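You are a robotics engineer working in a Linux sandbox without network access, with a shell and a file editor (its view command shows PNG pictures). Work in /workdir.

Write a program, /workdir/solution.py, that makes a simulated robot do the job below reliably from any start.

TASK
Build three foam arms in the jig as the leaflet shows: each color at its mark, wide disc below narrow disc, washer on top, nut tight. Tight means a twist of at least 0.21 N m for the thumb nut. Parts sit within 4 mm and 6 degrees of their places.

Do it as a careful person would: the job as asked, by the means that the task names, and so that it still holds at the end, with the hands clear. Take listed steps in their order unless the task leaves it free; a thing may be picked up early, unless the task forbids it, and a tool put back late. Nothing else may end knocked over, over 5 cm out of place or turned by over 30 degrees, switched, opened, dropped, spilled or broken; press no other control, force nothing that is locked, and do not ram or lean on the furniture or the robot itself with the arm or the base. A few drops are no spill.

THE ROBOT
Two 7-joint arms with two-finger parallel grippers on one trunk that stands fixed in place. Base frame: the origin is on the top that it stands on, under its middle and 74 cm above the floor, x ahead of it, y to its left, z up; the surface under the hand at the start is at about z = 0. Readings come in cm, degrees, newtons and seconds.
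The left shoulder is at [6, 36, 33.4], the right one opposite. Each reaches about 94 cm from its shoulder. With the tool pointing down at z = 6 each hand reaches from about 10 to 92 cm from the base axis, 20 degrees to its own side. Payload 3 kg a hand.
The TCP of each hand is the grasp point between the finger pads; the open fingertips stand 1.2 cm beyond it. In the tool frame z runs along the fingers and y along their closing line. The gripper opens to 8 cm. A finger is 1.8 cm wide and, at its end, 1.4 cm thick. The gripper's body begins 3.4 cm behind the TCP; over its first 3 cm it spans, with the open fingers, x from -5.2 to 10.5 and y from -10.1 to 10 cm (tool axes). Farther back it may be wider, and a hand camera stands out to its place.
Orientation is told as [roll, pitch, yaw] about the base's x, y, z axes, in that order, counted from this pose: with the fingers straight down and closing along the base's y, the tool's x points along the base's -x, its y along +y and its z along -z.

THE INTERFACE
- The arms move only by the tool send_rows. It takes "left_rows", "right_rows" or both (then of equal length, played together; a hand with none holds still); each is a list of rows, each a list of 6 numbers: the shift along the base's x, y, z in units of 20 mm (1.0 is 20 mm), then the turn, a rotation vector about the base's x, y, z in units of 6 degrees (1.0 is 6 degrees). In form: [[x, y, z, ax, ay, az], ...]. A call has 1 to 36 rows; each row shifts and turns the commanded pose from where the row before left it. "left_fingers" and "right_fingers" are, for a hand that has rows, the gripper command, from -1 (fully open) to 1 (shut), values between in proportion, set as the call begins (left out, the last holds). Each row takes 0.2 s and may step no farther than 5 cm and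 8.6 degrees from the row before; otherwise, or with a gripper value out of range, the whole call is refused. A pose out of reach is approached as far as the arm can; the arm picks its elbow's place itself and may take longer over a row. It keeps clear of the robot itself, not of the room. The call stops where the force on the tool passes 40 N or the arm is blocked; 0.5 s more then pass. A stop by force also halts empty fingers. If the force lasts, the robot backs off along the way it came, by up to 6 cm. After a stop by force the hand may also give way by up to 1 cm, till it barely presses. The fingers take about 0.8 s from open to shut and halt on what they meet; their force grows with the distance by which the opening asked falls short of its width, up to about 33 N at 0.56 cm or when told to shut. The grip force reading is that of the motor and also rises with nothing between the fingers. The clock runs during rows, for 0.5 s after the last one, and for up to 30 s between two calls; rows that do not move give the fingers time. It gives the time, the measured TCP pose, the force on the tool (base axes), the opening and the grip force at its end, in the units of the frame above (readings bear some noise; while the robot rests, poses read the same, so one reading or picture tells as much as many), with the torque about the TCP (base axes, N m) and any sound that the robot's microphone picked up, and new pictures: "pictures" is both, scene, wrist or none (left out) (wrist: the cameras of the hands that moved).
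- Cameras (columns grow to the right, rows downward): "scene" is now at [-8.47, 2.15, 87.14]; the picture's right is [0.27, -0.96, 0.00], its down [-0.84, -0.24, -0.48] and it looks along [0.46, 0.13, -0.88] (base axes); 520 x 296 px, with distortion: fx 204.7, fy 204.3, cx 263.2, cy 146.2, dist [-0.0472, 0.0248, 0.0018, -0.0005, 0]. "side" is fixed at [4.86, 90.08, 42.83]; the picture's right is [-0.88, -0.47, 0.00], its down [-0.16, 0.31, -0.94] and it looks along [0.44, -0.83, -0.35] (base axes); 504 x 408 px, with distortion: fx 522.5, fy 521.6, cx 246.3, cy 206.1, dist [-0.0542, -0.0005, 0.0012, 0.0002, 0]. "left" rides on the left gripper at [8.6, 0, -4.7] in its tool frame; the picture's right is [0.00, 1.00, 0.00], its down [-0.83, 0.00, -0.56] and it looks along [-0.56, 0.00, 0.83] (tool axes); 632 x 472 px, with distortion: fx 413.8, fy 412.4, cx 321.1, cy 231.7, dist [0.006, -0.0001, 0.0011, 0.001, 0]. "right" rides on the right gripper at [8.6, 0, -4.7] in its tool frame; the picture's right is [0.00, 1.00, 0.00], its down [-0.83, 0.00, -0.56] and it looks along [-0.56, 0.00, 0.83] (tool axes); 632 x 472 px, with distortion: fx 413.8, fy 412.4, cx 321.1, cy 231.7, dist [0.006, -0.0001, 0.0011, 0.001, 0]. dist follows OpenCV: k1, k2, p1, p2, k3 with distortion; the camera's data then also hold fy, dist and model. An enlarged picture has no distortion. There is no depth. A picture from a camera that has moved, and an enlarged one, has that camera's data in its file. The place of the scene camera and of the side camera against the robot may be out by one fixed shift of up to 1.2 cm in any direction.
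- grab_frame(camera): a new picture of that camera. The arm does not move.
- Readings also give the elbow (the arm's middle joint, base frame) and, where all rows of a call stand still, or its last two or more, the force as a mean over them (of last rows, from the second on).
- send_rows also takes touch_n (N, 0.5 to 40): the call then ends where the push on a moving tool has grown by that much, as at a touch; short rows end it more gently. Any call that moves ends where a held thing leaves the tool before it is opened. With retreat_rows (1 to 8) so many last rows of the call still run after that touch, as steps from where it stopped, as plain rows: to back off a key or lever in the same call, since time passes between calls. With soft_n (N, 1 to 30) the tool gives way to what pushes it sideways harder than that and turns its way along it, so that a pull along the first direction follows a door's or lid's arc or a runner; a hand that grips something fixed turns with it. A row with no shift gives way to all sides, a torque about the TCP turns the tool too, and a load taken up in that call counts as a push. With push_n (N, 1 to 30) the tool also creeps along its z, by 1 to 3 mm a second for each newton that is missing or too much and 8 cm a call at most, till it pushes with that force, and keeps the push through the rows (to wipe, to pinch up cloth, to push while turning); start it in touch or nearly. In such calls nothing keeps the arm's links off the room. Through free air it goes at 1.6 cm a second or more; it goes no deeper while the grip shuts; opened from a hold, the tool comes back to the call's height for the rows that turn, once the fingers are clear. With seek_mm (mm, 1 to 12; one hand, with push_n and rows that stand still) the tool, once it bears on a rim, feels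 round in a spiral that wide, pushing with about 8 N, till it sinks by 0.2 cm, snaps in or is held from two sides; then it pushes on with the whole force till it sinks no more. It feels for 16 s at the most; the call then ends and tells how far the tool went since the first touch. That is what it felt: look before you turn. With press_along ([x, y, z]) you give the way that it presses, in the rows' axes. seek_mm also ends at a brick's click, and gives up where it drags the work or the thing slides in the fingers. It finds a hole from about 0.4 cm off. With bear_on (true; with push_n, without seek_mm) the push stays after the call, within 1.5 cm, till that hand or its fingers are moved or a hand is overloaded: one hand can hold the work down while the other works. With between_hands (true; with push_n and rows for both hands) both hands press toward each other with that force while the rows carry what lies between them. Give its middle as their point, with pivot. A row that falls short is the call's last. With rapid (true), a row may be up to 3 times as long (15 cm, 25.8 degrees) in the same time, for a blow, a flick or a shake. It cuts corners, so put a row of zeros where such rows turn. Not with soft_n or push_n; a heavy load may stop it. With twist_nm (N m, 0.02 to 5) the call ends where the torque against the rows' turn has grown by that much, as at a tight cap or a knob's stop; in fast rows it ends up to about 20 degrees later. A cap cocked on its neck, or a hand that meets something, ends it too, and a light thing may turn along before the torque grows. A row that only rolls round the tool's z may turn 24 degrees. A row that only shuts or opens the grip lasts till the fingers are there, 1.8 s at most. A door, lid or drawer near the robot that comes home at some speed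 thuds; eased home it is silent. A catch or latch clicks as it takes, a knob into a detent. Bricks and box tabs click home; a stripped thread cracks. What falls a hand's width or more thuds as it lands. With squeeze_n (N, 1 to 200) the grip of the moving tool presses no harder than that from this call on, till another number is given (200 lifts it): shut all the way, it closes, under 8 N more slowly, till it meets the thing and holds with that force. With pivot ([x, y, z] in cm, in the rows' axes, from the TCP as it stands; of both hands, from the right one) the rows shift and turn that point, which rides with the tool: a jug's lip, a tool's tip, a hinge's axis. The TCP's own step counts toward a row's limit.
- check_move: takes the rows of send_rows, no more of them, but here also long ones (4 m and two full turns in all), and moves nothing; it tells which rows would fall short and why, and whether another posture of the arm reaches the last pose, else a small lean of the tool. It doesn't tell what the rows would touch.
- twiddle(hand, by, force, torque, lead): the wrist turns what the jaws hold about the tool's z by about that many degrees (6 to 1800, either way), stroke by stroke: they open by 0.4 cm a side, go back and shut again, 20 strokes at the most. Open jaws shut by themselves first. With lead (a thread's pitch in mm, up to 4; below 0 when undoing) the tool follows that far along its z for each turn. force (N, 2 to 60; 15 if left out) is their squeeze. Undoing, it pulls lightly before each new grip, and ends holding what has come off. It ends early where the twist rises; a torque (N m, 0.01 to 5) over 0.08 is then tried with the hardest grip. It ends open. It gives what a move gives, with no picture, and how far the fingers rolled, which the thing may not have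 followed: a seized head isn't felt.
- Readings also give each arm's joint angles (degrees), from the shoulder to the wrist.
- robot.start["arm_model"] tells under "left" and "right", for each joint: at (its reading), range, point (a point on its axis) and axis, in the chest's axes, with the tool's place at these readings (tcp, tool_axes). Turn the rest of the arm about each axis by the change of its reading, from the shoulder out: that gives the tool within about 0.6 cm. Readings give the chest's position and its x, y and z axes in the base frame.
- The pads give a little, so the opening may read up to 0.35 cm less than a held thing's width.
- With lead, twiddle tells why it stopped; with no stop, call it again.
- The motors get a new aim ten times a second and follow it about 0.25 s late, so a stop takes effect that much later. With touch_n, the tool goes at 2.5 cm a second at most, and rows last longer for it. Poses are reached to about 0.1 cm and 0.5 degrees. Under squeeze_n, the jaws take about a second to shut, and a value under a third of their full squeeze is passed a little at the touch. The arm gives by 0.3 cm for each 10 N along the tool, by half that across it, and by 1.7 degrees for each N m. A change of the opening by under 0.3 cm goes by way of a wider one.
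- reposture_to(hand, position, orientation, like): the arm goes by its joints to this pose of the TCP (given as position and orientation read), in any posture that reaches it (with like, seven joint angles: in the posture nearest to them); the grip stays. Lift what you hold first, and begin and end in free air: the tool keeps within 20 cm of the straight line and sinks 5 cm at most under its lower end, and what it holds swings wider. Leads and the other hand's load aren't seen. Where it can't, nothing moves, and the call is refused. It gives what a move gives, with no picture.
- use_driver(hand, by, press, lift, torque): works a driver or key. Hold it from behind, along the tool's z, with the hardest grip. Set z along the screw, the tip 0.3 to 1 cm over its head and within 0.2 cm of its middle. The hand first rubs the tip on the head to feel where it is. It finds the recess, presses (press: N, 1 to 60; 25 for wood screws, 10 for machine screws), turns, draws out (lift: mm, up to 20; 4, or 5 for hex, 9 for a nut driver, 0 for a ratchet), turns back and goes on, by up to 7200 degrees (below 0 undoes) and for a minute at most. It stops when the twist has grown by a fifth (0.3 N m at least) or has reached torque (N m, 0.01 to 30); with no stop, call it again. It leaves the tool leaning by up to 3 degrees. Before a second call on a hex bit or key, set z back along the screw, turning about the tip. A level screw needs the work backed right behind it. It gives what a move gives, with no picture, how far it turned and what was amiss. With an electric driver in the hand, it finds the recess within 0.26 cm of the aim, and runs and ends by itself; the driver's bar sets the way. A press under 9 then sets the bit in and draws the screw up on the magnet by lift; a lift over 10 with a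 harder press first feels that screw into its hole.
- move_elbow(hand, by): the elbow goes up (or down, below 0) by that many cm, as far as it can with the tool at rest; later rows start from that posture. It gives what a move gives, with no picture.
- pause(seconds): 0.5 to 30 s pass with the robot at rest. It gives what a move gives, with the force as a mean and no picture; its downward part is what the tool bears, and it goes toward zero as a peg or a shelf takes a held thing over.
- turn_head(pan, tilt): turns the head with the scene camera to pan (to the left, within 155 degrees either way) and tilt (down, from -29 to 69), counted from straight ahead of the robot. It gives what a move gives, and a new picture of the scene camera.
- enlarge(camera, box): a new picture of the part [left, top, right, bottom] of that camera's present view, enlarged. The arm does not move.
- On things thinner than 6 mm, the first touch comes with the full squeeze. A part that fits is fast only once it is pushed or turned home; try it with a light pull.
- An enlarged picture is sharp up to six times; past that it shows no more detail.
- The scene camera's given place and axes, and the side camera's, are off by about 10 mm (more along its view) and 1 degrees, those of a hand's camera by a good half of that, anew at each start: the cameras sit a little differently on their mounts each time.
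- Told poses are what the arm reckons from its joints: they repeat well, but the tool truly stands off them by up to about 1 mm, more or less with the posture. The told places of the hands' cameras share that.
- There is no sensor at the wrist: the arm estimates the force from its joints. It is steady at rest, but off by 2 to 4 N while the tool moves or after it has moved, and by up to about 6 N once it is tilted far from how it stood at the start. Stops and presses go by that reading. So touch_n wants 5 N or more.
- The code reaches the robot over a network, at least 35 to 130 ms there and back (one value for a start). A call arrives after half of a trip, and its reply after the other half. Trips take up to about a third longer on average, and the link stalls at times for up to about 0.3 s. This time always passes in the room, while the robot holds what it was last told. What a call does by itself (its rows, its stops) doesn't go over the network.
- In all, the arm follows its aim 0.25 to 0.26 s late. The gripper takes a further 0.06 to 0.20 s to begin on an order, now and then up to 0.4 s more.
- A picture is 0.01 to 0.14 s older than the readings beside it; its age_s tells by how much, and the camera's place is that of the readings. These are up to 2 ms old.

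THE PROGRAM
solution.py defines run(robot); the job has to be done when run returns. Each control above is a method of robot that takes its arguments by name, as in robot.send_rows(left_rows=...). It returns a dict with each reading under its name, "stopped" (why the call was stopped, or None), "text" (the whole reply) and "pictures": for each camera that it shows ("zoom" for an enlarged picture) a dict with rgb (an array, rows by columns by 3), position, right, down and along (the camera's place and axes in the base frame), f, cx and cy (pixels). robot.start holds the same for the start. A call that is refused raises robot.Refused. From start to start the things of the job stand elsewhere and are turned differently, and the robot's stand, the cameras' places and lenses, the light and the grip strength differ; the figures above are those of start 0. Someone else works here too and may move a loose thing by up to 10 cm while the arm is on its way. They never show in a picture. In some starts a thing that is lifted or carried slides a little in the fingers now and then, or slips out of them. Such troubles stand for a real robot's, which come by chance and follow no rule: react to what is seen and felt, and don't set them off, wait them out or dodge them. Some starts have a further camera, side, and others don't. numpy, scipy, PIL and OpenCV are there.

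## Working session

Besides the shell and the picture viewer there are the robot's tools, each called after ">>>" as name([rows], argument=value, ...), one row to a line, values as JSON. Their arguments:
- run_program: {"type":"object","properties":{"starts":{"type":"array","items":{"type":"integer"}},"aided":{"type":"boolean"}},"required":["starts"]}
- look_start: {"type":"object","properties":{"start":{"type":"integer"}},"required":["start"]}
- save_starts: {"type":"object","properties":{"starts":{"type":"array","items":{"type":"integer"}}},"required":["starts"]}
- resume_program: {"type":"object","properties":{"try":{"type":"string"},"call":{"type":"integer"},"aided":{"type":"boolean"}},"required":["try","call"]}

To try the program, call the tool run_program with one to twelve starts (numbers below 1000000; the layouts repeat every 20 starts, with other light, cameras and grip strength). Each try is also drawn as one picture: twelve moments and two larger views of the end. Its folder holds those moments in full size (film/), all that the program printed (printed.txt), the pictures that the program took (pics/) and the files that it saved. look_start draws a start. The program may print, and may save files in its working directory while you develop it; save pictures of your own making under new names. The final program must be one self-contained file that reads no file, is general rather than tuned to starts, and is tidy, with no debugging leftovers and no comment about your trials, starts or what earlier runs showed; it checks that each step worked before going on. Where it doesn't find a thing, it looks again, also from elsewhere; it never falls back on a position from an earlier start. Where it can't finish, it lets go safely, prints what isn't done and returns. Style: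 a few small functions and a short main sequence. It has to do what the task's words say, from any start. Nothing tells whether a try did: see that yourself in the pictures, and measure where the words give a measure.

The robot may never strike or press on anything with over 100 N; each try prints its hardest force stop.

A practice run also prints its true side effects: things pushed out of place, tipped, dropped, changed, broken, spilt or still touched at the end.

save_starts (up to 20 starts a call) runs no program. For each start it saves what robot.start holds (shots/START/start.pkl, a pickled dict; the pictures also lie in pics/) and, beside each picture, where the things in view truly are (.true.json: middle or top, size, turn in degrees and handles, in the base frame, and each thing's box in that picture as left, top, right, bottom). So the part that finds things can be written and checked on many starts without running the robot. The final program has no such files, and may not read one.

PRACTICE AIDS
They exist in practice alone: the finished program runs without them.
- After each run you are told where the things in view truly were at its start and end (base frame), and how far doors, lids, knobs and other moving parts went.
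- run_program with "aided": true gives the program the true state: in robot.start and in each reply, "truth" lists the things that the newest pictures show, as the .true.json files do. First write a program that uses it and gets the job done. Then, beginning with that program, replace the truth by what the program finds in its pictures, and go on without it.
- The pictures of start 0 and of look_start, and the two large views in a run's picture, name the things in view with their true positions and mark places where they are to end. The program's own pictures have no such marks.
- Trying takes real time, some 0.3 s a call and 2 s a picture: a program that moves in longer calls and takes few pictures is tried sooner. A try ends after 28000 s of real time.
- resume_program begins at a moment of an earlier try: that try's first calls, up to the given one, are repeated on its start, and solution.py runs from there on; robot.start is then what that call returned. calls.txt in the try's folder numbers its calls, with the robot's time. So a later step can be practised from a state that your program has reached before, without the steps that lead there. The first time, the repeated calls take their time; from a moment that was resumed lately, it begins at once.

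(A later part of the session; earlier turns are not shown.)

```bash
cd /workdir && cat src/d_*.py src/e_*.py
```

```text
# ---------------------------------------------------------------- the arms' shape and reach

PARKED = {  # the right arm waits high up, the left one at the side with its camera on the jig
    'right': (0, -30, 0, 85, 0, 125, 0), 'left': (-1, -67, -49, 131, -16, 108, -100)}
LINKS = np.array([  # spheres: joint, distance along its axis, distance along joint 6's, radius
    (2, 0, 0, 7.3), (3, -6.5, 0, 6.8), (3, 6.5, 0, 6.8), (4, -28, 0, 7), (4, -19, 0, 6.5),
    (4, -10, 6, 5.5), (4, 0, 8, 6), (4, 0, 0, 6.3), (6, -13, 0, 6.3), (6, -7, 0, 6), (6, -2.5, 0, 5.5)])
PALM = np.array(  # spheres in tool axes: x, y, z, radius
    [(x * (1.0 if abs(y) > 8 else 1.5), y, -4.9, 1.8) for x in (-1, 0, 1) for y in np.linspace(-8.4, 8.4, 11)]
    + [(0, y, -7.6, 3.6) for y in np.linspace(-7, 7, 5)]
    + [(-3.7, y, -4.9, 1.8) for y in (-1.5, 0, 1.5)]
    + [(8.3, y, -5.7, 2.7) for y in (-1, 1)] + [(5, 0, -7, 2.6), (10, 0, -8, 3)])
FINGER = np.array([(x, y, z, r) for x in (-0.6, 0.6) for y, z, r in
                   ((0.3, 0.9, 0.3), (1.15, 0.9, 0.3), (0.75, 0.2, 0.7))]
                  + [(0, 1.1, -1, 1.15), (0, 1.6, -2.5, 1.6)])


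def hand_spheres(opening):
    finger = FINGER + [0, opening / 2, 0, 0]
    return np.concatenate([PALM, finger, finger * [1, -1, 1, 1]])


def carried(spheres, places, axes):
    """The centres of spheres given in tool axes, for many tool poses."""
    return places[:, None] + spheres[:, :3] @ axes.transpose(0, 2, 1)


def rotation_vectors(matrices):
    sine = (matrices[:, [2, 0, 1], [1, 2, 0]] - matrices[:, [1, 2, 0], [2, 0, 1]]) / 2
    cosine = (np.trace(matrices, axis1=1, axis2=2) - 1) / 2
    return unit(sine) * np.arctan2(np.linalg.norm(sine, axis=1), cosine)[:, None]


def pose_in(readings, name):
    axes = Rotation.from_euler('xyz', readings[name + '_orientation'], degrees=True).as_matrix()
    return np.array(readings[name + '_position'], float), axes @ TOOL_DOWN


class Arm:
    """One arm's kinematics, and what is known of its hand camera."""

    def __init__(self, start, name):
        model, chest = start['arm_model'][name], np.array(start['chest position'])
        self.name, self.parked = name, np.array(PARKED[name], float)
        self.rest, (self.low, self.high) = np.array(model['at']), np.array(model['range']).T
        self.points, self.hinges = np.array(model['point']) + chest, unit(np.array(model['axis']))
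        self.sense = np.sign(self.hinges[0, 2])  # one arm is the mirror image of the other
        self.tcp, self.tool = np.array(model['tcp']) + chest, np.array(model['tool_axes']).T
        place, axes = pose_in(start, name)
        camera = start['pictures'][name]
        self.lens, self.sight = (camera['position'] - place) @ axes, np.array(camera['along']) @ axes
        self.mount, self.cast, self.jig = np.zeros(6), np.zeros(2), None

    def chain(self, joints):
        """For many postures: the tool's place and axes, and each joint's point and axis."""
        axes, shift = np.tile(np.eye(3), (len(joints), 1, 1)), np.zeros((len(joints), 3))
        points, hinges = [], []
        for point, hinge, bend in zip(self.points, self.hinges, np.radians(joints - self.rest).T):
            points.append(axes @ point + shift)
            hinges.append(axes @ hinge)
            cross, bend = np.cross(np.eye(3), hinge), bend[:, None, None]
            axes = axes @ (np.eye(3) + np.sin(bend) * cross + (1 - np.cos(bend)) * (cross @ cross))
            shift = points[-1] - axes @ point
        return axes @ self.tcp + shift, axes @ self.tool, np.stack(points, 1), np.stack(hinges, 1)

    def solve(self, places, axes, joints, rounds, ease=0.0):
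        """Postures for many poses, and which were reached; `ease` draws joints off their limits."""
        elbow = joints[:, 2]
        for left in range(rounds, 0, -1):
            tcp, tool, points, hinges = self.chain(joints)
            miss = np.c_[places - tcp, 20 * rotation_vectors(axes @ tool.transpose(0, 2, 1))]
            effect = np.concatenate([np.cross(hinges, tcp[:, None] - points), 20 * hinges], 2)
            wish = np.clip(joints, self.low + 25, self.high - 25) - joints
            wish[:, 2] = elbow - joints[:, 2]
            wish = np.radians(wish) * ease * (left > 6)
            rest = miss[:, :, None] - effect.transpose(0, 2, 1) @ wish[:, :, None]
            gram = effect.transpose(0, 2, 1) @ effect + 2 * np.eye(6)
            step = wish + (effect @ np.linalg.solve(gram, rest))[:, :, 0]
            step *= 0.4 / np.maximum(abs(step).max(1, keepdims=True), 0.4)
            joints = np.clip(joints + np.degrees(step), self.low + 2, self.high - 2)
        return joints, np.linalg.norm(miss, axis=1) < 0.05

    def seeds(self, places, twists):
        """Elbow-up postures that face the places, with given twists of elbow, forearm and wrist."""
        away = places - self.points[0]
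        joints = np.tile([0.0, 10, 0, 125, 0, 55, 0], (len(places), 1))
        joints[:, 2::2] = twists
        joints[:, 0] = np.degrees(np.arctan2(away[:, 1], away[:, 0])) * self.sense - twists[:, 0]
        return joints

    def links(self, joints):
        _, _, points, hinges = self.chain(joints)
        joint = LINKS[:, 0].astype(int)
        offsets = hinges[:, joint] * LINKS[:, 1:2] + hinges[:, 5:6] * LINKS[:, 2:3]
        return points[:, joint] + self.sense * offsets

    def strain(self, joints):
        """A cost for postures near a limit, reaching across or with a twisted elbow."""
        margin = np.minimum(joints - self.low, self.high - joints)
        across = np.maximum(joints[:, 0] - 30, 0)
        twist = np.where(abs(joints[:, 2]) < 75, abs(joints[:, 2]), np.inf)
        return ((np.maximum(18 - margin, 0) ** 2).sum(1) + across + twist) / 25


# ---------------------------------------------------------------- room to move

AMPLE = 9.0


def box(frame, middle, half):
    return frame.point(*middle), frame.axes, np.array(half, float), False


def post(middle, radius, half_height, axes=np.eye(3)):
    return np.array(middle, float), axes, np.array([radius, radius, half_height]), True


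def solids_of(part):
    return [post(part.centre + part.axis * (low + high) / 2, radius, (high - low) / 2, part.axes)
            for radius, low, high in part.sections()]


def floors(jig):
    return [box(jig, (-1, 0, top - 50), (half_x, half_y, 50)) for top, half_x, half_y in FLOORS]


def fixtures(jig, leaflet):
    """The sockets, the leaflet, and the walls ahead and to the right with room to spare."""
    panel = leaflet.point(0, 0, 0.5) + leaflet.axes @ LEAFLET_AXES @ [6, 0, 14.7]
    return [box(jig, (0, y, 0), (1.45, 1.45, SOCKET_TOP)) for y in SOCKETS] + [
        (panel, leaflet.axes @ LEAFLET_AXES, np.array([6.2, 21.3, 15.8]), False),
        box(leaflet, (14, 0, 0), (6, 21.3, 13)),
        box(jig, (88, 0, 0), (50, 500, 500)), box(jig, (0, -116, 0), (500, 50, 500))]


def cradle(spindle):
    """The two bars of the rack under a spindle that lies in it."""
    frame = Frame(spindle.centre * [1, 1, 0], np.degrees(np.arctan2(spindle.axis[1], spindle.axis[0])))
    return [box(frame, (station, 0, 0), (0.9, 3.3, 4.0)) for station in (-6.7, 4.5)]


def gaps(solids, centres, radii):
    """For each set of spheres, its least distance from the solids, as far as that matters."""
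    least = np.full(len(centres), AMPLE)
    low, high = centres.min((0, 1)), centres.max((0, 1))
    for middle, axes, half, is_round in solids:
        if np.linalg.norm(middle.clip(low, high) - middle) > np.linalg.norm(half) + radii.max() + AMPLE:
            continue
        x, y, z = np.moveaxis(abs((centres - middle) @ axes), -1, 0)
        over = np.array([np.hypot(x, y) - half[0], z - half[2]] if is_round
                        else [x - half[0], y - half[1], z - half[2]])
        distance = np.sqrt((np.maximum(over, 0) ** 2).sum(0)) + np.minimum(over.max(0), 0)
        least = np.minimum(least, (distance - radii).min(-1))
    return least


# ---------------------------------------------------------------- the robot and what it knows

STILL = [0.0] * 6
HOVER = 24.0


class Cell:
    """The robot, with one arm at work and the other parked, and the things around it."""

    def __init__(self, robot):
        self.robot, self.now = robot, robot.start
        self.arms = [Arm(robot.start, name) for name in ('right', 'left')]
        self.jig = Frame(np.array([36.0, 15, 0]), 0.0)  # until seen: the walls as near as may be
        self.leaflet, self.slots, self.marks = None, [], {}
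        self.outlook = None  # the whole view of the parked left hand
        self.loose, self.stacks, self.held = [], {colour: [] for colour in COLOURS}, None
        self.tried = []  # the routes of all grasps so far
        self.begun = None  # the colour and step for which a part was last picked up
        self.random = np.random.default_rng(0)

    def reading(self, name):
        return self.now[f'{self.arm.name}_{name}']

    def pose(self):
        return pose_in(self.now, self.arm.name)

    def other(self, arm):
        return self.arms[1 - self.arms.index(arm)]

    def joints(self):
        return np.array(self.reading('joint angles'), float)

    def call(self, control, **arguments):
        try:
            self.now = getattr(self.robot, control)(**arguments)
        except self.robot.Refused as refusal:
            raise Setback(f'{control} was refused: {refusal}') from None
        if self.held and self.reading('grip_width') < width_of(self.held.kind) - 0.8:
            kind, self.held = self.held.kind, None
            raise Setback(f'the {kind} slipped out of the fingers')

    def rows(self, rows, opening=None, **options):
        if opening is not None:
            options[self.arm.name + '_fingers'] = 1 - min(opening, 8) / 4
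        options[self.arm.name + '_rows'] = [[float(value) for value in row] for row in rows]
        self.call('send_rows', **options)

    def move(self, place, axes, step=4.8, **options):
        """Goes straight toward a pose."""
        here, now = self.pose()
        shift, rotation = place - here, turn_of(axes @ now.T)
        count = min(int(max(np.linalg.norm(shift) / step, np.linalg.norm(rotation) / 8)) + 1, 36)
        self.rows([np.r_[shift / 2, rotation / 6] / count] * count, **options)

    def go(self, place, axes, **options):
        """Goes straight to a pose, and checks that the hand got there."""
        self.move(place, axes, **options)
        (here, now), stopped = self.pose(), self.now['stopped']
        if (np.linalg.norm(place - here) > (0.3 if stopped else 0.8)
                or np.linalg.norm(turn_of(axes @ now.T)) > 3):
            raise Setback(f'the hand fell short of its aim ({stopped or "no stop"})')

    def grip(self, opening, squeeze=200):
        self.rows([STILL], opening, squeeze_n=squeeze)

    def look(self):
        """A picture of the hand camera, with the fingers masked unless they hold a spindle."""
        picture = self.robot.grab_frame(camera=self.arm.name)['pictures'][self.arm.name]
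        return self.view_of(picture)

    def enlarge(self, view, point, radius):
        """An enlarged picture of what lies within a radius of a point in the present view."""
        reply = self.robot.enlarge(camera=self.arm.name, box=view.area(point, radius))
        return self.view_of(reply['pictures']['zoom'])

    def look_across(self, point, radius):
        """An enlarged picture of a point over the jig, by the camera of the parked left hand."""
        reply = self.robot.enlarge(camera='left', box=self.outlook.area(point, radius))
        return View(reply['pictures']['zoom'], self.outlook.mount, self.outlook.cast)

    def view_of(self, picture):
        view, (place, axes) = View(picture, self.arm.mount, self.arm.cast), self.pose()
        finger = np.array([(x, self.reading('grip_width') / 2 + y, z) for x in (-1.2, 1.2)
                           for y, z in ((-0.2, 1.4), (1.7, 1.4), (-0.2, -3.4), (4, -3.4))])
        for side in () if self.held and self.held.kind == 'spindle' else (-1, 1):
            view.hide(place + finger * [1, side, 1] @ axes.T)
        return view

    def seated(self, colour, step):
        """The part of a step as it should sit, where the working arm reckons the jig to be."""
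        jig = self.arm.jig or self.jig
        return Part(step.format(colour), jig.point(0, self.marks[colour], STEPS[step]), jig.axes)

    def obstacles(self, arm, but=None):
        """What an arm must keep clear of, floors aside; `but` is a loose part or a stack's colour."""
        leaflets = [self.leaflet] if self.leaflet else [
            Frame(self.jig.point(17, y, 0), self.jig.yaw) for y in (-25, 5)]
        parts = [part for part in self.loose if part is not but] + [
            self.seated(colour, step) for colour in COLOURS if colour != but for step in self.stacks[colour]]
        other = self.other(arm)
        (links,), ((tcp,), (tool,), _, _) = other.links(other.parked[None]), other.chain(other.parked[None])
        return ([solid for leaflet in leaflets for solid in fixtures(self.jig, leaflet)]
                + [solid for slot in self.slots for solid in cradle(slot)]
                + [solid for part in parts for solid in solids_of(part)]
                + [post(each.points[0] * [1, 1, 0], 10.2, 42) for each in self.arms]
                + [post((0, 0, 0), 5, 90), post(other.points[0], 7.5, 13.5, turn(X * 90))]
                + [post(tcp - 5 * tool[:, 2], 11, 7, tool)]
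                + [post(centre, radius, radius) for centre, radius in zip(links, LINKS[:, 3])])


def width_of(kind):
    return 2 * (SLEEVE[0] if kind == 'spindle' else ROUND[kind][0])


# ---------------------------------------------------------------- choosing and making a way

@dataclass(eq=False)
class Route:
    """Tool axes and places: the arm travels to the first stop and goes on by straight moves."""
    cost: float
    axes: np.ndarray
    stops: list
    joints: np.ndarray = None
    arm: Arm = None


def hand_gaps(solids, routes, spheres):
    """For each route, the hand's least distance from the solids along it."""
    stops = np.array([route.stops for route in routes])
    stops = np.concatenate([stops] + [stops[:, 1:] + share * (stops[:, :-1] - stops[:, 1:])
                                      for share in (0.2, 0.5)], 1)
    axes = np.repeat([route.axes for route in routes], stops.shape[1], 0)
    centres = carried(spheres, stops.reshape(-1, 3), axes)
    return gaps(solids, centres, spheres[:, 3]).reshape(len(routes), -1).min(1)


def best_posture(cell, arm, routes, costs, solids, wound):
    """The cheapest of the routes that an arm can follow, with its posture at the first stop."""
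    far_back = (arm.low[6] + arm.high[6]) / 2 - arm.sense * 140
    forearms = (0,) if routes[0].axes[2, 2] < -0.5 else (0, -110, 110)
    twists = list(itertools.product((0, 35, -35), forearms, [far_back] if wound else (-150, -45, 60)))
    which = np.repeat(np.arange(len(routes)), len(twists))
    axes, costs = np.array([route.axes for route in routes])[which], costs[which]
    stops = np.array([route.stops for route in routes])[which].transpose(1, 0, 2)
    joints = arm.seeds(stops[-1], np.tile(twists, (len(routes), 1)))
    joints, _ = arm.solve(stops[-1], axes, joints, 35, ease=0.3)
    worst = np.zeros(len(which))
    for places in [*stops[:0:-1], *np.linspace(stops[1 % len(stops)], stops[0], 4)[1:]]:
        joints, reached = arm.solve(places, axes, joints, 5)
        gap = np.where(reached, gaps(solids, arm.links(joints), LINKS[:, 3]), -1)
        worst = np.maximum(worst, np.where(gap > 0, arm.strain(joints) + np.maximum(3 - gap, 0), np.inf))
    costs = costs + worst + (abs(joints - cell.joints()).max(1) / 150 if arm is cell.arm else 1.5)
    if wound:
        costs[abs(joints[:, 6] - far_back) > 9] = np.inf
    best = costs.argmin()
    route = routes[which[best]]
    return Route(costs[best], route.axes, route.stops, joints[best], arm)


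def choose(cell, routes, opening, arms, but=None, wound=False):
    """The cheapest route that one of the arms can follow without touching anything, or None.

    `wound` asks for the wrist to be turned far back, ready to tighten a nut.
    """
    routes = sorted(routes, key=lambda route: route.cost)
    best, spheres = Route(np.inf, None, None), hand_spheres(opening)
    touchable = floors(cell.jig) + [solid for step in cell.stacks.get(but, [])
                                    for solid in solids_of(cell.seated(but, step))]
    for first in range(0, len(routes), 48):
        if routes[first].cost + 2.5 > best.cost:
            break
        batch = routes[first:first + 48]
        batch = list(itertools.compress(batch, hand_gaps(touchable, batch, spheres) > 0.1))
        for arm in arms if batch else ():
            solids = cell.obstacles(arm, but)
            gap = hand_gaps(solids, batch, spheres)
            costs = np.array([route.cost for route in batch]) + 3 * np.maximum(1.0 - gap, 0)
            clear = gap > 0.1
            if clear.any():
                found = best_posture(cell, arm, list(itertools.compress(batch, clear)), costs[clear],
                                     solids + floors(cell.jig), wound)
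                best = min(best, found, key=lambda route: route.cost)
    return best if best.arm else None


def clearances(cell, solids, joints):
    """For many postures of the working arm: the tool's place, and the gap round arm, hand and load."""
    spheres = hand_spheres(8)
    if cell.held:
        load = cell.held.surface(16)
        spheres = np.r_[spheres, np.c_[load, np.full(len(load), 0.6)]]
    places, axes = cell.arm.chain(joints)[:2]
    return places, np.minimum(gaps(solids, carried(spheres, places, axes), spheres[:, 3]),
                              gaps(solids, cell.arm.links(joints), LINKS[:, 3]))


def can_swing(cell, solids, start, goal):
    """Whether the joints may go straight between two postures."""
    places, gap = clearances(cell, solids, np.linspace(start, goal, int(abs(goal - start).max() / 5) + 5))
    stray = np.linalg.norm(places - np.linspace(places[0], places[-1], len(places)), axis=1).max()
    sag, at_ends = min(places[[0, -1], 2]) - places[:, 2].min(), min(gap[[0, -1]])
    return gap.min() > min(2.5, at_ends / 2, at_ends - 0.3) and stray < 16 and sag < 3.5


def waypoints(cell, solids, start, goal):
    """Free postures above and around the straight way between two others."""
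    between = np.linspace(start, goal, 7).repeat(16, 0)
    places, axes = cell.arm.chain(between)[:2]
    places[:, 2] = np.maximum(places[:, 2], HOVER) + cell.random.uniform(3, 22, len(places))
    places[:, :2] += cell.random.normal(0, 5, (len(places), 2))
    joints = cell.arm.solve(places, axes, between + cell.random.normal(0, 6, between.shape), 8)[0]
    return joints[clearances(cell, solids, joints)[1] > 3]


def way_to(cell, goal):
    """Postures that lead to a goal, by way of others where the straight way is not clear."""
    start, solids = cell.joints(), cell.obstacles(cell.arm) + floors(cell.jig)
    if can_swing(cell, solids, start, goal):
        return [goal]
    nodes = np.r_[[start, goal], waypoints(cell, solids, start, goal)]
    lengths, known = (abs(nodes[:, None] - nodes).max(2) + 40) ** 1.3, set()
    lengths[0, 1] = lengths[1, 0] = np.inf
    for _ in range(300):
        distance, onward = dijkstra(lengths, indices=1, return_predecessors=True)
        if np.isinf(distance[0]):
            break
        way = [0]
        while way[-1] != 1:
            way.append(onward[way[-1]])
        for a, b in set(zip(way, way[1:])) - known:
            if not can_swing(cell, solids, nodes[a], nodes[b]):
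                lengths[a, b] = lengths[b, a] = np.inf
                break
            known.add((a, b))
        else:
            return nodes[way[1:]]
    raise Setback('no clear way was found')


def travel(cell, arm, goal):
    """Takes an arm to a posture, after parking the other one."""
    if arm is not cell.arm:
        travel(cell, cell.arm, cell.arm.parked)
        cell.arm = arm
    if abs(goal - cell.joints()).max() < 1:
        return
    for joints in way_to(cell, goal):
        (place,), (axes,) = arm.chain(joints[None])[:2]
        orientation = Rotation.from_matrix(axes @ TOOL_DOWN).as_euler('xyz', degrees=True)
        try:
            cell.call('reposture_to', hand=arm.name, position=place.tolist(),
                      orientation=orientation.tolist(), like=joints.tolist())
        except Setback:
            here, axes = cell.pose()
            cell.move(here + 5 * unit(cell.jig.point(0, 0, 45) - here), axes)
            raise
        if np.linalg.norm(cell.pose()[0] - place) > 1.5:
            raise Setback(f'the arm was held up: {cell.now["stopped"]}')


def rise(cell):
    """Lifts the hand straight up, clear of the parts or as far as the arm reaches."""
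    place, axes = cell.pose()
    if place[2] < HOVER - 1:
        places = np.linspace(np.r_[place[:2], HOVER], place, 8)
        reached = cell.arm.solve(places, axes[None], np.tile(cell.joints(), (8, 1)), 12)[1]
        cell.move(places[reached.argmax()], axes)
```

```bash
cd /workdir && sed -n 1,380p src/f_*.py
```

```text
# ---------------------------------------------------------------- looking around

def look_from(cell, point, distance, slant, headings, arms):
    """Aims a hand camera at a point from the first heading that will do, and takes a picture."""
    routes = []
    for rank, heading in enumerate(headings):
        axes = pointing_down(cell.jig.yaw + heading, angle(cell.arm.sight, UP) - slant)
        routes.append(Route(0.7 * rank, axes, [point - axes @ (cell.arm.lens + distance * cell.arm.sight)]))
    route = choose(cell, routes, 8, arms)
    if route is None:
        raise Setback('no arm can look there')
    travel(cell, route.arm, route.joints)
    if cell.reading('grip_width') < 7.8:
        cell.grip(8)
    return cell.look()


def find_jig(cell, arm):
    for x, y in ((37, 5), (37, -12), (37, 22), (47, 5), (30, 5)):
        view = look_from(cell, np.array([x, y, PLATE_TOP]), 41, 6, (0, 20, -20), [arm])
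        jig = spot_jig(view)
        if jig:
            return view, jig
    raise Setback('the jig was not found')


def calibrate(cell, arm):
    """Finds how a hand camera sits on its mount and where the jig is, from several sides."""
    view, jig = find_jig(cell, arm)
    cell.jig, arm.mount, _ = fit_jig([view], jig, np.zeros(6), (0.2, 1), (1.2, 0.8, 0.5, 0.3, 0.15))
    arm.cast = view.cast = colour_cast(view, cell.jig)
    marks, views = read_marks(view, cell.jig), [view]
    for y, heading, slant in ((-8, 75, 34), (-8, 0, 20), (8, 0, 20), (8, -75, 34)):
        headings = heading + np.array([0, -15, 15, -30, 30, -45, 45])
        views.append(look_from(cell, cell.jig.point(-1, y, SOCKET_TOP), 22, slant, headings, [arm]))
    if len(marks) < len(COLOURS):
        raise Setback('the marks on the jig were not made out')
    arm.jig, arm.mount = fit_mount(views, cell.jig, cell.random)
    cell.jig, cell.marks = arm.jig, marks


def calibrate_outlook(cell):
    """Brings the view of the parked left hand into line with the right arm's reckoning of the jig."""
    right, left = cell.arms
    cell.outlook = View(cell.robot.grab_frame(camera='left')['pictures']['left'], left.mount, left.cast)
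    view = cell.look_across(right.jig.point(-1, 0, PLATE_TOP), 9)
    fits = [fit_jig([view], right.jig, left.mount + np.r_[0, 0, 0, tilt, 0], (0.15, 0.001), MIDDLE_SEARCH)
            for tilt in itertools.product((-0.8, -0.4, 0, 0.4, 0.8), repeat=2)]
    _, mount, share = max(fits, key=lambda found: found[2])
    if share < 0.55:
        raise Setback('the jig was not made out from the side')
    cell.outlook.set_mount(mount)


def overview(cell, x, y, headings=(0, 15, -15, 30, -30), distance=41):
    return look_from(cell, cell.jig.point(x, y, PLATE_TOP), distance, 6, headings, cell.arms)


def covers(view, part, point):
    """Whether a part lies on the line of sight through a point."""
    way = unit(point - view.eye)
    return any(np.linalg.norm(np.cross(part.centre + part.axis * z - view.eye, way)) < radius + 0.6
               for radius, low, high in part.sections() for z in np.linspace(low, high, 6))


def take_stock(cell, view):
    """Adds the loose parts that a picture shows in full, in place of what was known there."""
    def is_free(points):
        on_jig, on_leaflet = ((points - frame.origin) @ frame.axes for frame in (cell.jig, cell.leaflet))
        return ~((on_leaflet[..., 0] > -0.5) & (abs(on_leaflet[..., 1]) < 21.5)
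                 | (abs(on_jig[..., 0]) < 2.2) & (abs(on_jig[..., 1]) < 11.5))

    def in_sight(part):
        return view.shows(view.project(part.surface())).mean() > 0.95

    settled = [cell.seated(colour, step) for colour in COLOURS for step in cell.stacks[colour]]
    settled += [part for part in cell.loose if not in_sight(part)]
    labels = [cell.jig.point(LABEL_X, y + shift, PLATE_TOP) for y in SOCKETS for shift in (-2, 0, 2)]
    for kind, point, way in sightings(view, is_free):
        on_label = 'disc' in kind and np.linalg.norm(labels - point, axis=1).min() < 1.2
        if on_label or any(covers(view, part, point) for part in settled):
            continue
        enlarged = cell.enlarge(view, point, 11 if kind == 'spindle' else 4.5)
        part = identify(enlarged, cell.jig, kind, point, way)
        if part and in_sight(part):
            settled.append(part)
            cell.loose = [old for old in cell.loose if np.linalg.norm(old.centre - part.centre) > 2] + [part]


def survey(cell):
    """Looks over the whole board: the leaflet, the loose parts and the spindles' rack."""
    views = []
    for y in (27, 0, -27):
        views.append(overview(cell, 0, y))
        cell.leaflet = fit_leaflet(views, cell.jig)
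        take_stock(cell, views[-1])
    cell.slots = [part for part in cell.loose if part.kind == 'spindle' and part.centre[2] > 3.1]


def find(cell, kind, count):
    """Seeks ever farther from the hand, until so many loose parts of a kind are known."""
    near, sweep = cell.pose()[0], [(0, y) for y in (-27, 0, 27)]
    wider = [(x, y) for x in (-10, 9) for y in (-42, -14, 14, 42)]
    rounds = ((sweep, (0, 15, -15, 30, -30)), (wider, (0, 45, -45, 90, -90)),
              (sweep + wider, (70, -70, 120, -120, 180)))
    outlooks = [(*spot, headings) for spots, headings in rounds
                for spot in sorted(spots, key=lambda spot: np.linalg.norm(cell.jig.point(*spot, 0) - near))]
    while sum(part.kind == kind for part in cell.loose) < count:
        if not outlooks:
            raise Setback(f'a {kind} was not found')
        x, y, headings = outlooks.pop(0)
        try:
            take_stock(cell, overview(cell, *cell.random.normal((x, y), 2.5), headings))
        except Setback as setback:
            print(f'Looking elsewhere: {setback}.')


# ---------------------------------------------------------------- picking up

DETOUR, LAST_RESORT = 40, 100


def approach(cost, axes, place):
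    """The route to a grasp: from above, and over the last stretch along the fingers."""
    near = place - 6 * axes[:, 2]
    return Route(cost, axes, [np.r_[near[:2], HOVER], near, place])


def spindle_grasps(part):
    """Across the sleeve, with the camera over the thread; as a last resort, any way that will lift it."""
    level = np.array([part.axis, np.cross(-UP, part.axis), -UP]).T
    level[:, 1] = unit(level[:, 1])
    level[:, 2] = np.cross(level[:, 0], level[:, 1])
    ways = [(0, roll, lean, -lean / 10) for roll in range(-30, 31, 3) for lean in (10, 5)]
    ways += [(yaw, roll, lean, LAST_RESORT + abs(lean) / 10)
             for yaw in (0, 180) for roll in (-24, -12, 0, 12, 24) for lean in (-15, 0, 15, 30, 45, 55)]
    for (yaw, roll, lean, cost), depth, back in itertools.product(ways, (0.4, 0.7), (0.7, 1.2, 2.5, 4)):
        axes = level @ turn(UP * yaw) @ turn(X * roll) @ turn(Y * -lean)
        cost += abs(roll) / 8 + 2 * depth + back
        yield approach(cost, axes, part.centre - back * part.axis - depth * axes[:, 2])


def round_grasps(part):
    """Across the rim, as nearly along the part's axis and as squarely as there is room for."""
    ideal = {'washer': 1.0, 'nut': 0.75}.get(part.kind, 0.7)
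    holds = [(depth, aside, 6 * (depth - ideal) + 2 * abs(aside))
             for depth in {ideal, ideal + 0.15, 1.15} for aside in (0, -0.4, 0.4)]
    holds += [(depth, aside, 12) for depth in (0.6, 0.9, 1.15) for aside in (-0.75, 0.75)]
    upright = part.axis * np.copysign(1, part.axis[2])
    frame = turn(UP * np.degrees(np.arctan2(upright[1], upright[0]))) @ turn(Y * part.tilt)
    for yaw, lean in itertools.product(range(0, 360, 15), range(-80, 81, 10)):
        axes = frame @ pointing_down(yaw, lean)
        slant = angle(axes[:, 2], -UP)
        for depth, aside, cost in holds if slant < 65 and abs(axes[2, 1]) < 0.2 else ():
            cost += abs(lean) / 6 + slant / 25 + 8 * (slant > 55)
            cost += 10 * (part.kind == 'nut' and (lean != 0 or aside != 0 or depth > 1))
            yield approach(cost, axes, part.centre - axes @ [aside, 0, depth])


def refit(view, part):
    """A loose part measured anew from close by, or None if it is not there."""
    if part.kind == 'spindle':
        seen = fit_part(view, part, 0.3 * np.eye(3), part.axes.T[:2] * 2, NEAR_SEARCH)
    elif part.tilt < 1:
        seen = fit_part(view, part, LEVEL_SHIFTS / 2, [], MIDDLE_SEARCH)
    else:
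        seen = fit_part(view, part, 0.25 * np.eye(3), part.axes.T[:2] * 5, MIDDLE_SEARCH)
    is_there = seen.share > 0.55 and np.linalg.norm(seen.centre - part.centre) < 0.9
    return seen if is_there and has_colour(view, seen) else None


def opening_for(kind):
    return min(width_of(kind) + 1.6, 8)


def in_fingers(part, place, axes):
    """A part in tool axes once the fingers have centred it; a disc's or washer's z faces the palm."""
    held = part.into(place, axes)
    held.centre[1] = 0
    either_way = part.kind not in ('spindle', 'nut')
    return held.moved(0, held.axes[:, 0] * 180) if either_way and held.axis[2] > 0 else held


def grasp_options(cell, arm, part, colour, step):
    """An arm's best grasps of a part; one that does not let it place the part costs a detour."""
    grasps = list((spindle_grasps if step == 'spindle' else round_grasps)(part))
    failed = [old.axes for old in cell.tried if np.linalg.norm(old.stops[2] - part.centre) < 2]
    for route in grasps:
        repeats = sum(abs(axes - route.axes).max() < 0.4 for axes in failed)
        route.cost += 6 * repeats + cell.random.uniform(0, 0.5)
    while route := choose(cell, grasps, opening_for(part.kind), [arm], but=part):
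        onward = plan_placing(cell, arm, in_fingers(part, route.stops[2], route.axes), colour, step)
        route.cost += (onward.cost if onward else DETOUR) + 10 * (1 - part.share)
        yield route
        if onward or step != 'spindle' or arm.name == 'left':
            return
        grasps = [other for other in grasps
                  if other.cost < LAST_RESORT and angle(other.axes[:, 1], route.axes[:, 1]) > 5]


def plan_pick(cell, colour, step):
    """The best route to a part for a step, and the part; the spindles still to come count too."""
    options = []
    for part in (part for part in cell.loose if part.kind == step.format(colour)):
        routes = [route for arm in cell.arms for route in grasp_options(cell, arm, part, colour, step)]
        if routes:
            options.append((min(routes, key=lambda route: route.cost), part))
    later = [other for other in cell.marks if other != colour and not cell.stacks[other]]
    for route, part in sorted(options, key=lambda option: option[0].cost) if later else ():
        then = copy.copy(cell)
        then.loose = [other for other in cell.loose if other is not part]
        then.stacks = {**cell.stacks, colour: [step]}
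        following, _ = plan_pick(then, later[0], step)
        if following and following.cost < DETOUR / 2:
            break
        route.cost += DETOUR
    return min(options, key=lambda option: option[0].cost, default=(None, None))


def close_in(cell, part, route):
    """Brings the open fingers round a part, once two pictures agree on where it lies."""
    place, axes = route.stops[2], route.axes
    cell.go(route.stops[1], axes, opening=8)
    for picture in range(4):
        view = cell.look()
        before, part = part, refit(view, part)
        if part is None:
            take_stock(cell, view)
            raise Setback(f'the {before.kind} is no longer where it was')
        change = swing(before.axis, part.axis)
        place, axes = part.centre + change @ (place - before.centre), change @ axes
        if picture and np.linalg.norm(part.centre - before.centre) < 0.25:
            cell.go(place, axes, step=1, touch_n=12)
            return part
        cell.go(place - 4 * axes[:, 2], axes, opening=opening_for(part.kind))
    raise Setback(f'the {part.kind} does not lie still')


def close_on(cell, kind, squeeze=200):
    """Shuts the fingers, and checks by their opening that they hold the part."""
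    cell.grip(0, squeeze)
    if abs(cell.reading('grip_width') - width_of(kind) + 0.1) > 0.3:
        cell.grip(opening_for(kind))
        raise Setback(f'the fingers did not close on the {kind}')


def pick(cell, colour, step):
    """Grasps a part for a step and lifts it."""
    kind = step.format(colour)
    find(cell, kind, sum(step.format(other) == kind and step not in cell.stacks[other] for other in COLOURS))
    route, part = plan_pick(cell, colour, step)
    if route is None:
        cell.loose = [part for part in cell.loose if part.kind != kind]
        raise Setback(f'there is no room to grasp a {kind}')
    cell.tried.append(route)
    travel(cell, route.arm, route.joints)
    cell.loose.remove(part)
    part = close_in(cell, part, route)
    close_on(cell, kind)
    place, axes = cell.pose()
    cell.held, cell.begun = in_fingers(part, place, axes), (colour, step)
    place = place + UP * (2 if kind == 'spindle' else 0.8)
    cell.move(place, axes, step=1.5)
    if angle(axes[:, 2], -UP) > 12:
        cell.move(place - 6 * axes[:, 2], axes)
    rise(cell)
    measure_held(cell)


def measure_held(cell):
    """Updates how the part lies in the fingers; it can slide and pivot between the pads."""
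    view, (place, axes) = cell.look(), cell.pose()
    part, (x, y, z) = cell.held.out_of(place, axes), axes.T

    def fitted(guess, freedom):
        return fit_part(view, guess, [freedom * 0.15 * x, 0.1 * y, freedom * 0.15 * z],
                        [freedom * 2 * y, 0.5 * x, 0.5 * z], NEAR_SEARCH[2 - freedom:])

    best = fitted(part, 1)
    if best.share < 0.8 and part.kind != 'spindle':
        pivots = [pivot + flip for pivot in range(-30, 31, 15) for flip in flips_of(part.kind)]
        slides = itertools.product((0, -0.6, 0.6, -1.2, 1.2), (0, 0.5), pivots)
        slid = best_of([fitted(part.moved(a * x + b * z, pivot * y), 2) for a, b, pivot in slides])
        best = slid if slid.share > max(best.share + 0.12, 0.7) else best
    if best.share > 0.55:
        cell.held = best.into(place, axes)


def sight_spindle(cell, view):
    """The held spindle by the hand's own camera; how far off it is, and its lean, by the other view."""
    measure_held(cell)
    place, axes = cell.pose()
    part, (_, y, z) = cell.held.out_of(place, axes), axes.T
    sight = axes @ unit(cell.held.centre - cell.arm.lens)
    shifts = [0.3 * sight, 0.08 * np.cross(sight, y), 0.1 * y]
    return best_of([fit_part(view, part.moved(0, pivot * y), shifts, [4 * y, 0.5 * z], MIDDLE_SEARCH)
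                    for pivot in (0, -7, 7)])


def watch_spindle(cell):
    """Measures the spindle over the jig with both hands' cameras; its own cannot see the foot."""
    place, axes = cell.pose()
    view, (x, y, z) = cell.look_across(place + axes @ cell.held.centre, 8.5), axes.T
    part = sight_spindle(cell, view)
    if part.share < 0.72:
        slides = itertools.product(range(-2, 3), (-0.4, 0.4), range(-24, 25, 12))
        slid = best_of([fit_part(view, part.moved(a * x + b * z, pivot * y), [0.4 * x, 0.1 * y, 0.4 * z],
                                 [6 * y, 0.5 * z], WIDE_SEARCH) for a, b, pivot in slides])
        if slid.share > max(part.share + 0.1, 0.55):
            depth = 0.5 * unit(slid.centre - view.eye)
            cell.held = fit_part(cell.look(), slid, depth, [], WIDE_SEARCH).into(place, axes)
            part = sight_spindle(cell, view)
    rolled = best_of([fit_part(view, part.moved(0, roll * part.axis), [], [6 * part.axis], NEAR_SEARCH[2:])
                      for roll in range(-40, 41, 10)])
    if rolled.share > part.share + 0.015 and angle(rolled.axes[:, 0], part.axes[:, 0]) > 10:
        part = rolled
    if part.share > 0.5:
        cell.held = part.into(place, axes)


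# ---------------------------------------------------------------- turning a nut over

@contextlib.contextmanager
def waiting(cell, arm):
    """Has an arm wait where it is, not parked, while the other one works."""
    parked, arm.parked = arm.parked, np.array(cell.now[f'{arm.name}_joint angles'], float)
    try:
        yield
    finally:
        arm.parked = parked


def hold_out(cell):
    """Holds the part out toward the other arm, high over the free back of the board."""
    place = cell.jig.point(8, 0, 36) * [1, 0, 1]
    level = swing(-UP, cell.other(cell.arm).points[0] - cell.arm.points[0])
    routes = [Route(0, level @ pointing_down(yaw), [place, place]) for yaw in range(0, 360, 45)]
    route = choose(cell, routes, 8, [cell.arm])
    if route is None:
        raise Setback('there is no room to pass the nut over')
    travel(cell, cell.arm, route.joints)
    measure_held(cell)


def take_over(cell, nut, across):
    """The other hand grasps the nut from its wheel's side, with its fingers between those that hold it."""
    place, x = nut.centre + 0.75 * nut.axis, unit(across - nut.axis * (nut.axis @ across))
    routes = [Route(0, np.array([way, np.cross(way, nut.axis), -nut.axis]).T,
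                    [place + 9 * nut.axis, place + 4 * nut.axis]) for way in (x, -x)]
    route = choose(cell, routes, 8, [cell.other(cell.arm)])
    if route is None:
        raise Setback('the other hand cannot reach the nut')
    travel(cell, route.arm, route.joints)
    cell.go(route.stops[1], route.axes, opening=opening_for('nut'))
    cell.go(place, route.axes, step=0.6, touch_n=9)
    close_on(cell, 'nut')


def withdraw(cell, arm):
    """Opens one of two hands that face each other, draws it back and parks it."""
    with waiting(cell, cell.other(arm)):
        cell.arm = arm
        cell.grip(opening_for('nut'))
        place, axes = cell.pose()
        cell.move(place - 9 * axes[:, 2], axes)
        insist(cell, travel, arm, arm.parked)
    cell.arm = cell.other(arm)


def turn_over(cell):
    """Passes a nut that is held upside down to the other hand, which then holds it upright."""
    hold_out(cell)
    giver, (place, axes) = cell.arm, cell.pose()
    nut, cell.held, empty = cell.held.out_of(place, axes), None, cell.other(giver)
    try:
        with waiting(cell, giver):
            take_over(cell, nut, axes[:, 1])
        empty = giver
    finally:
```

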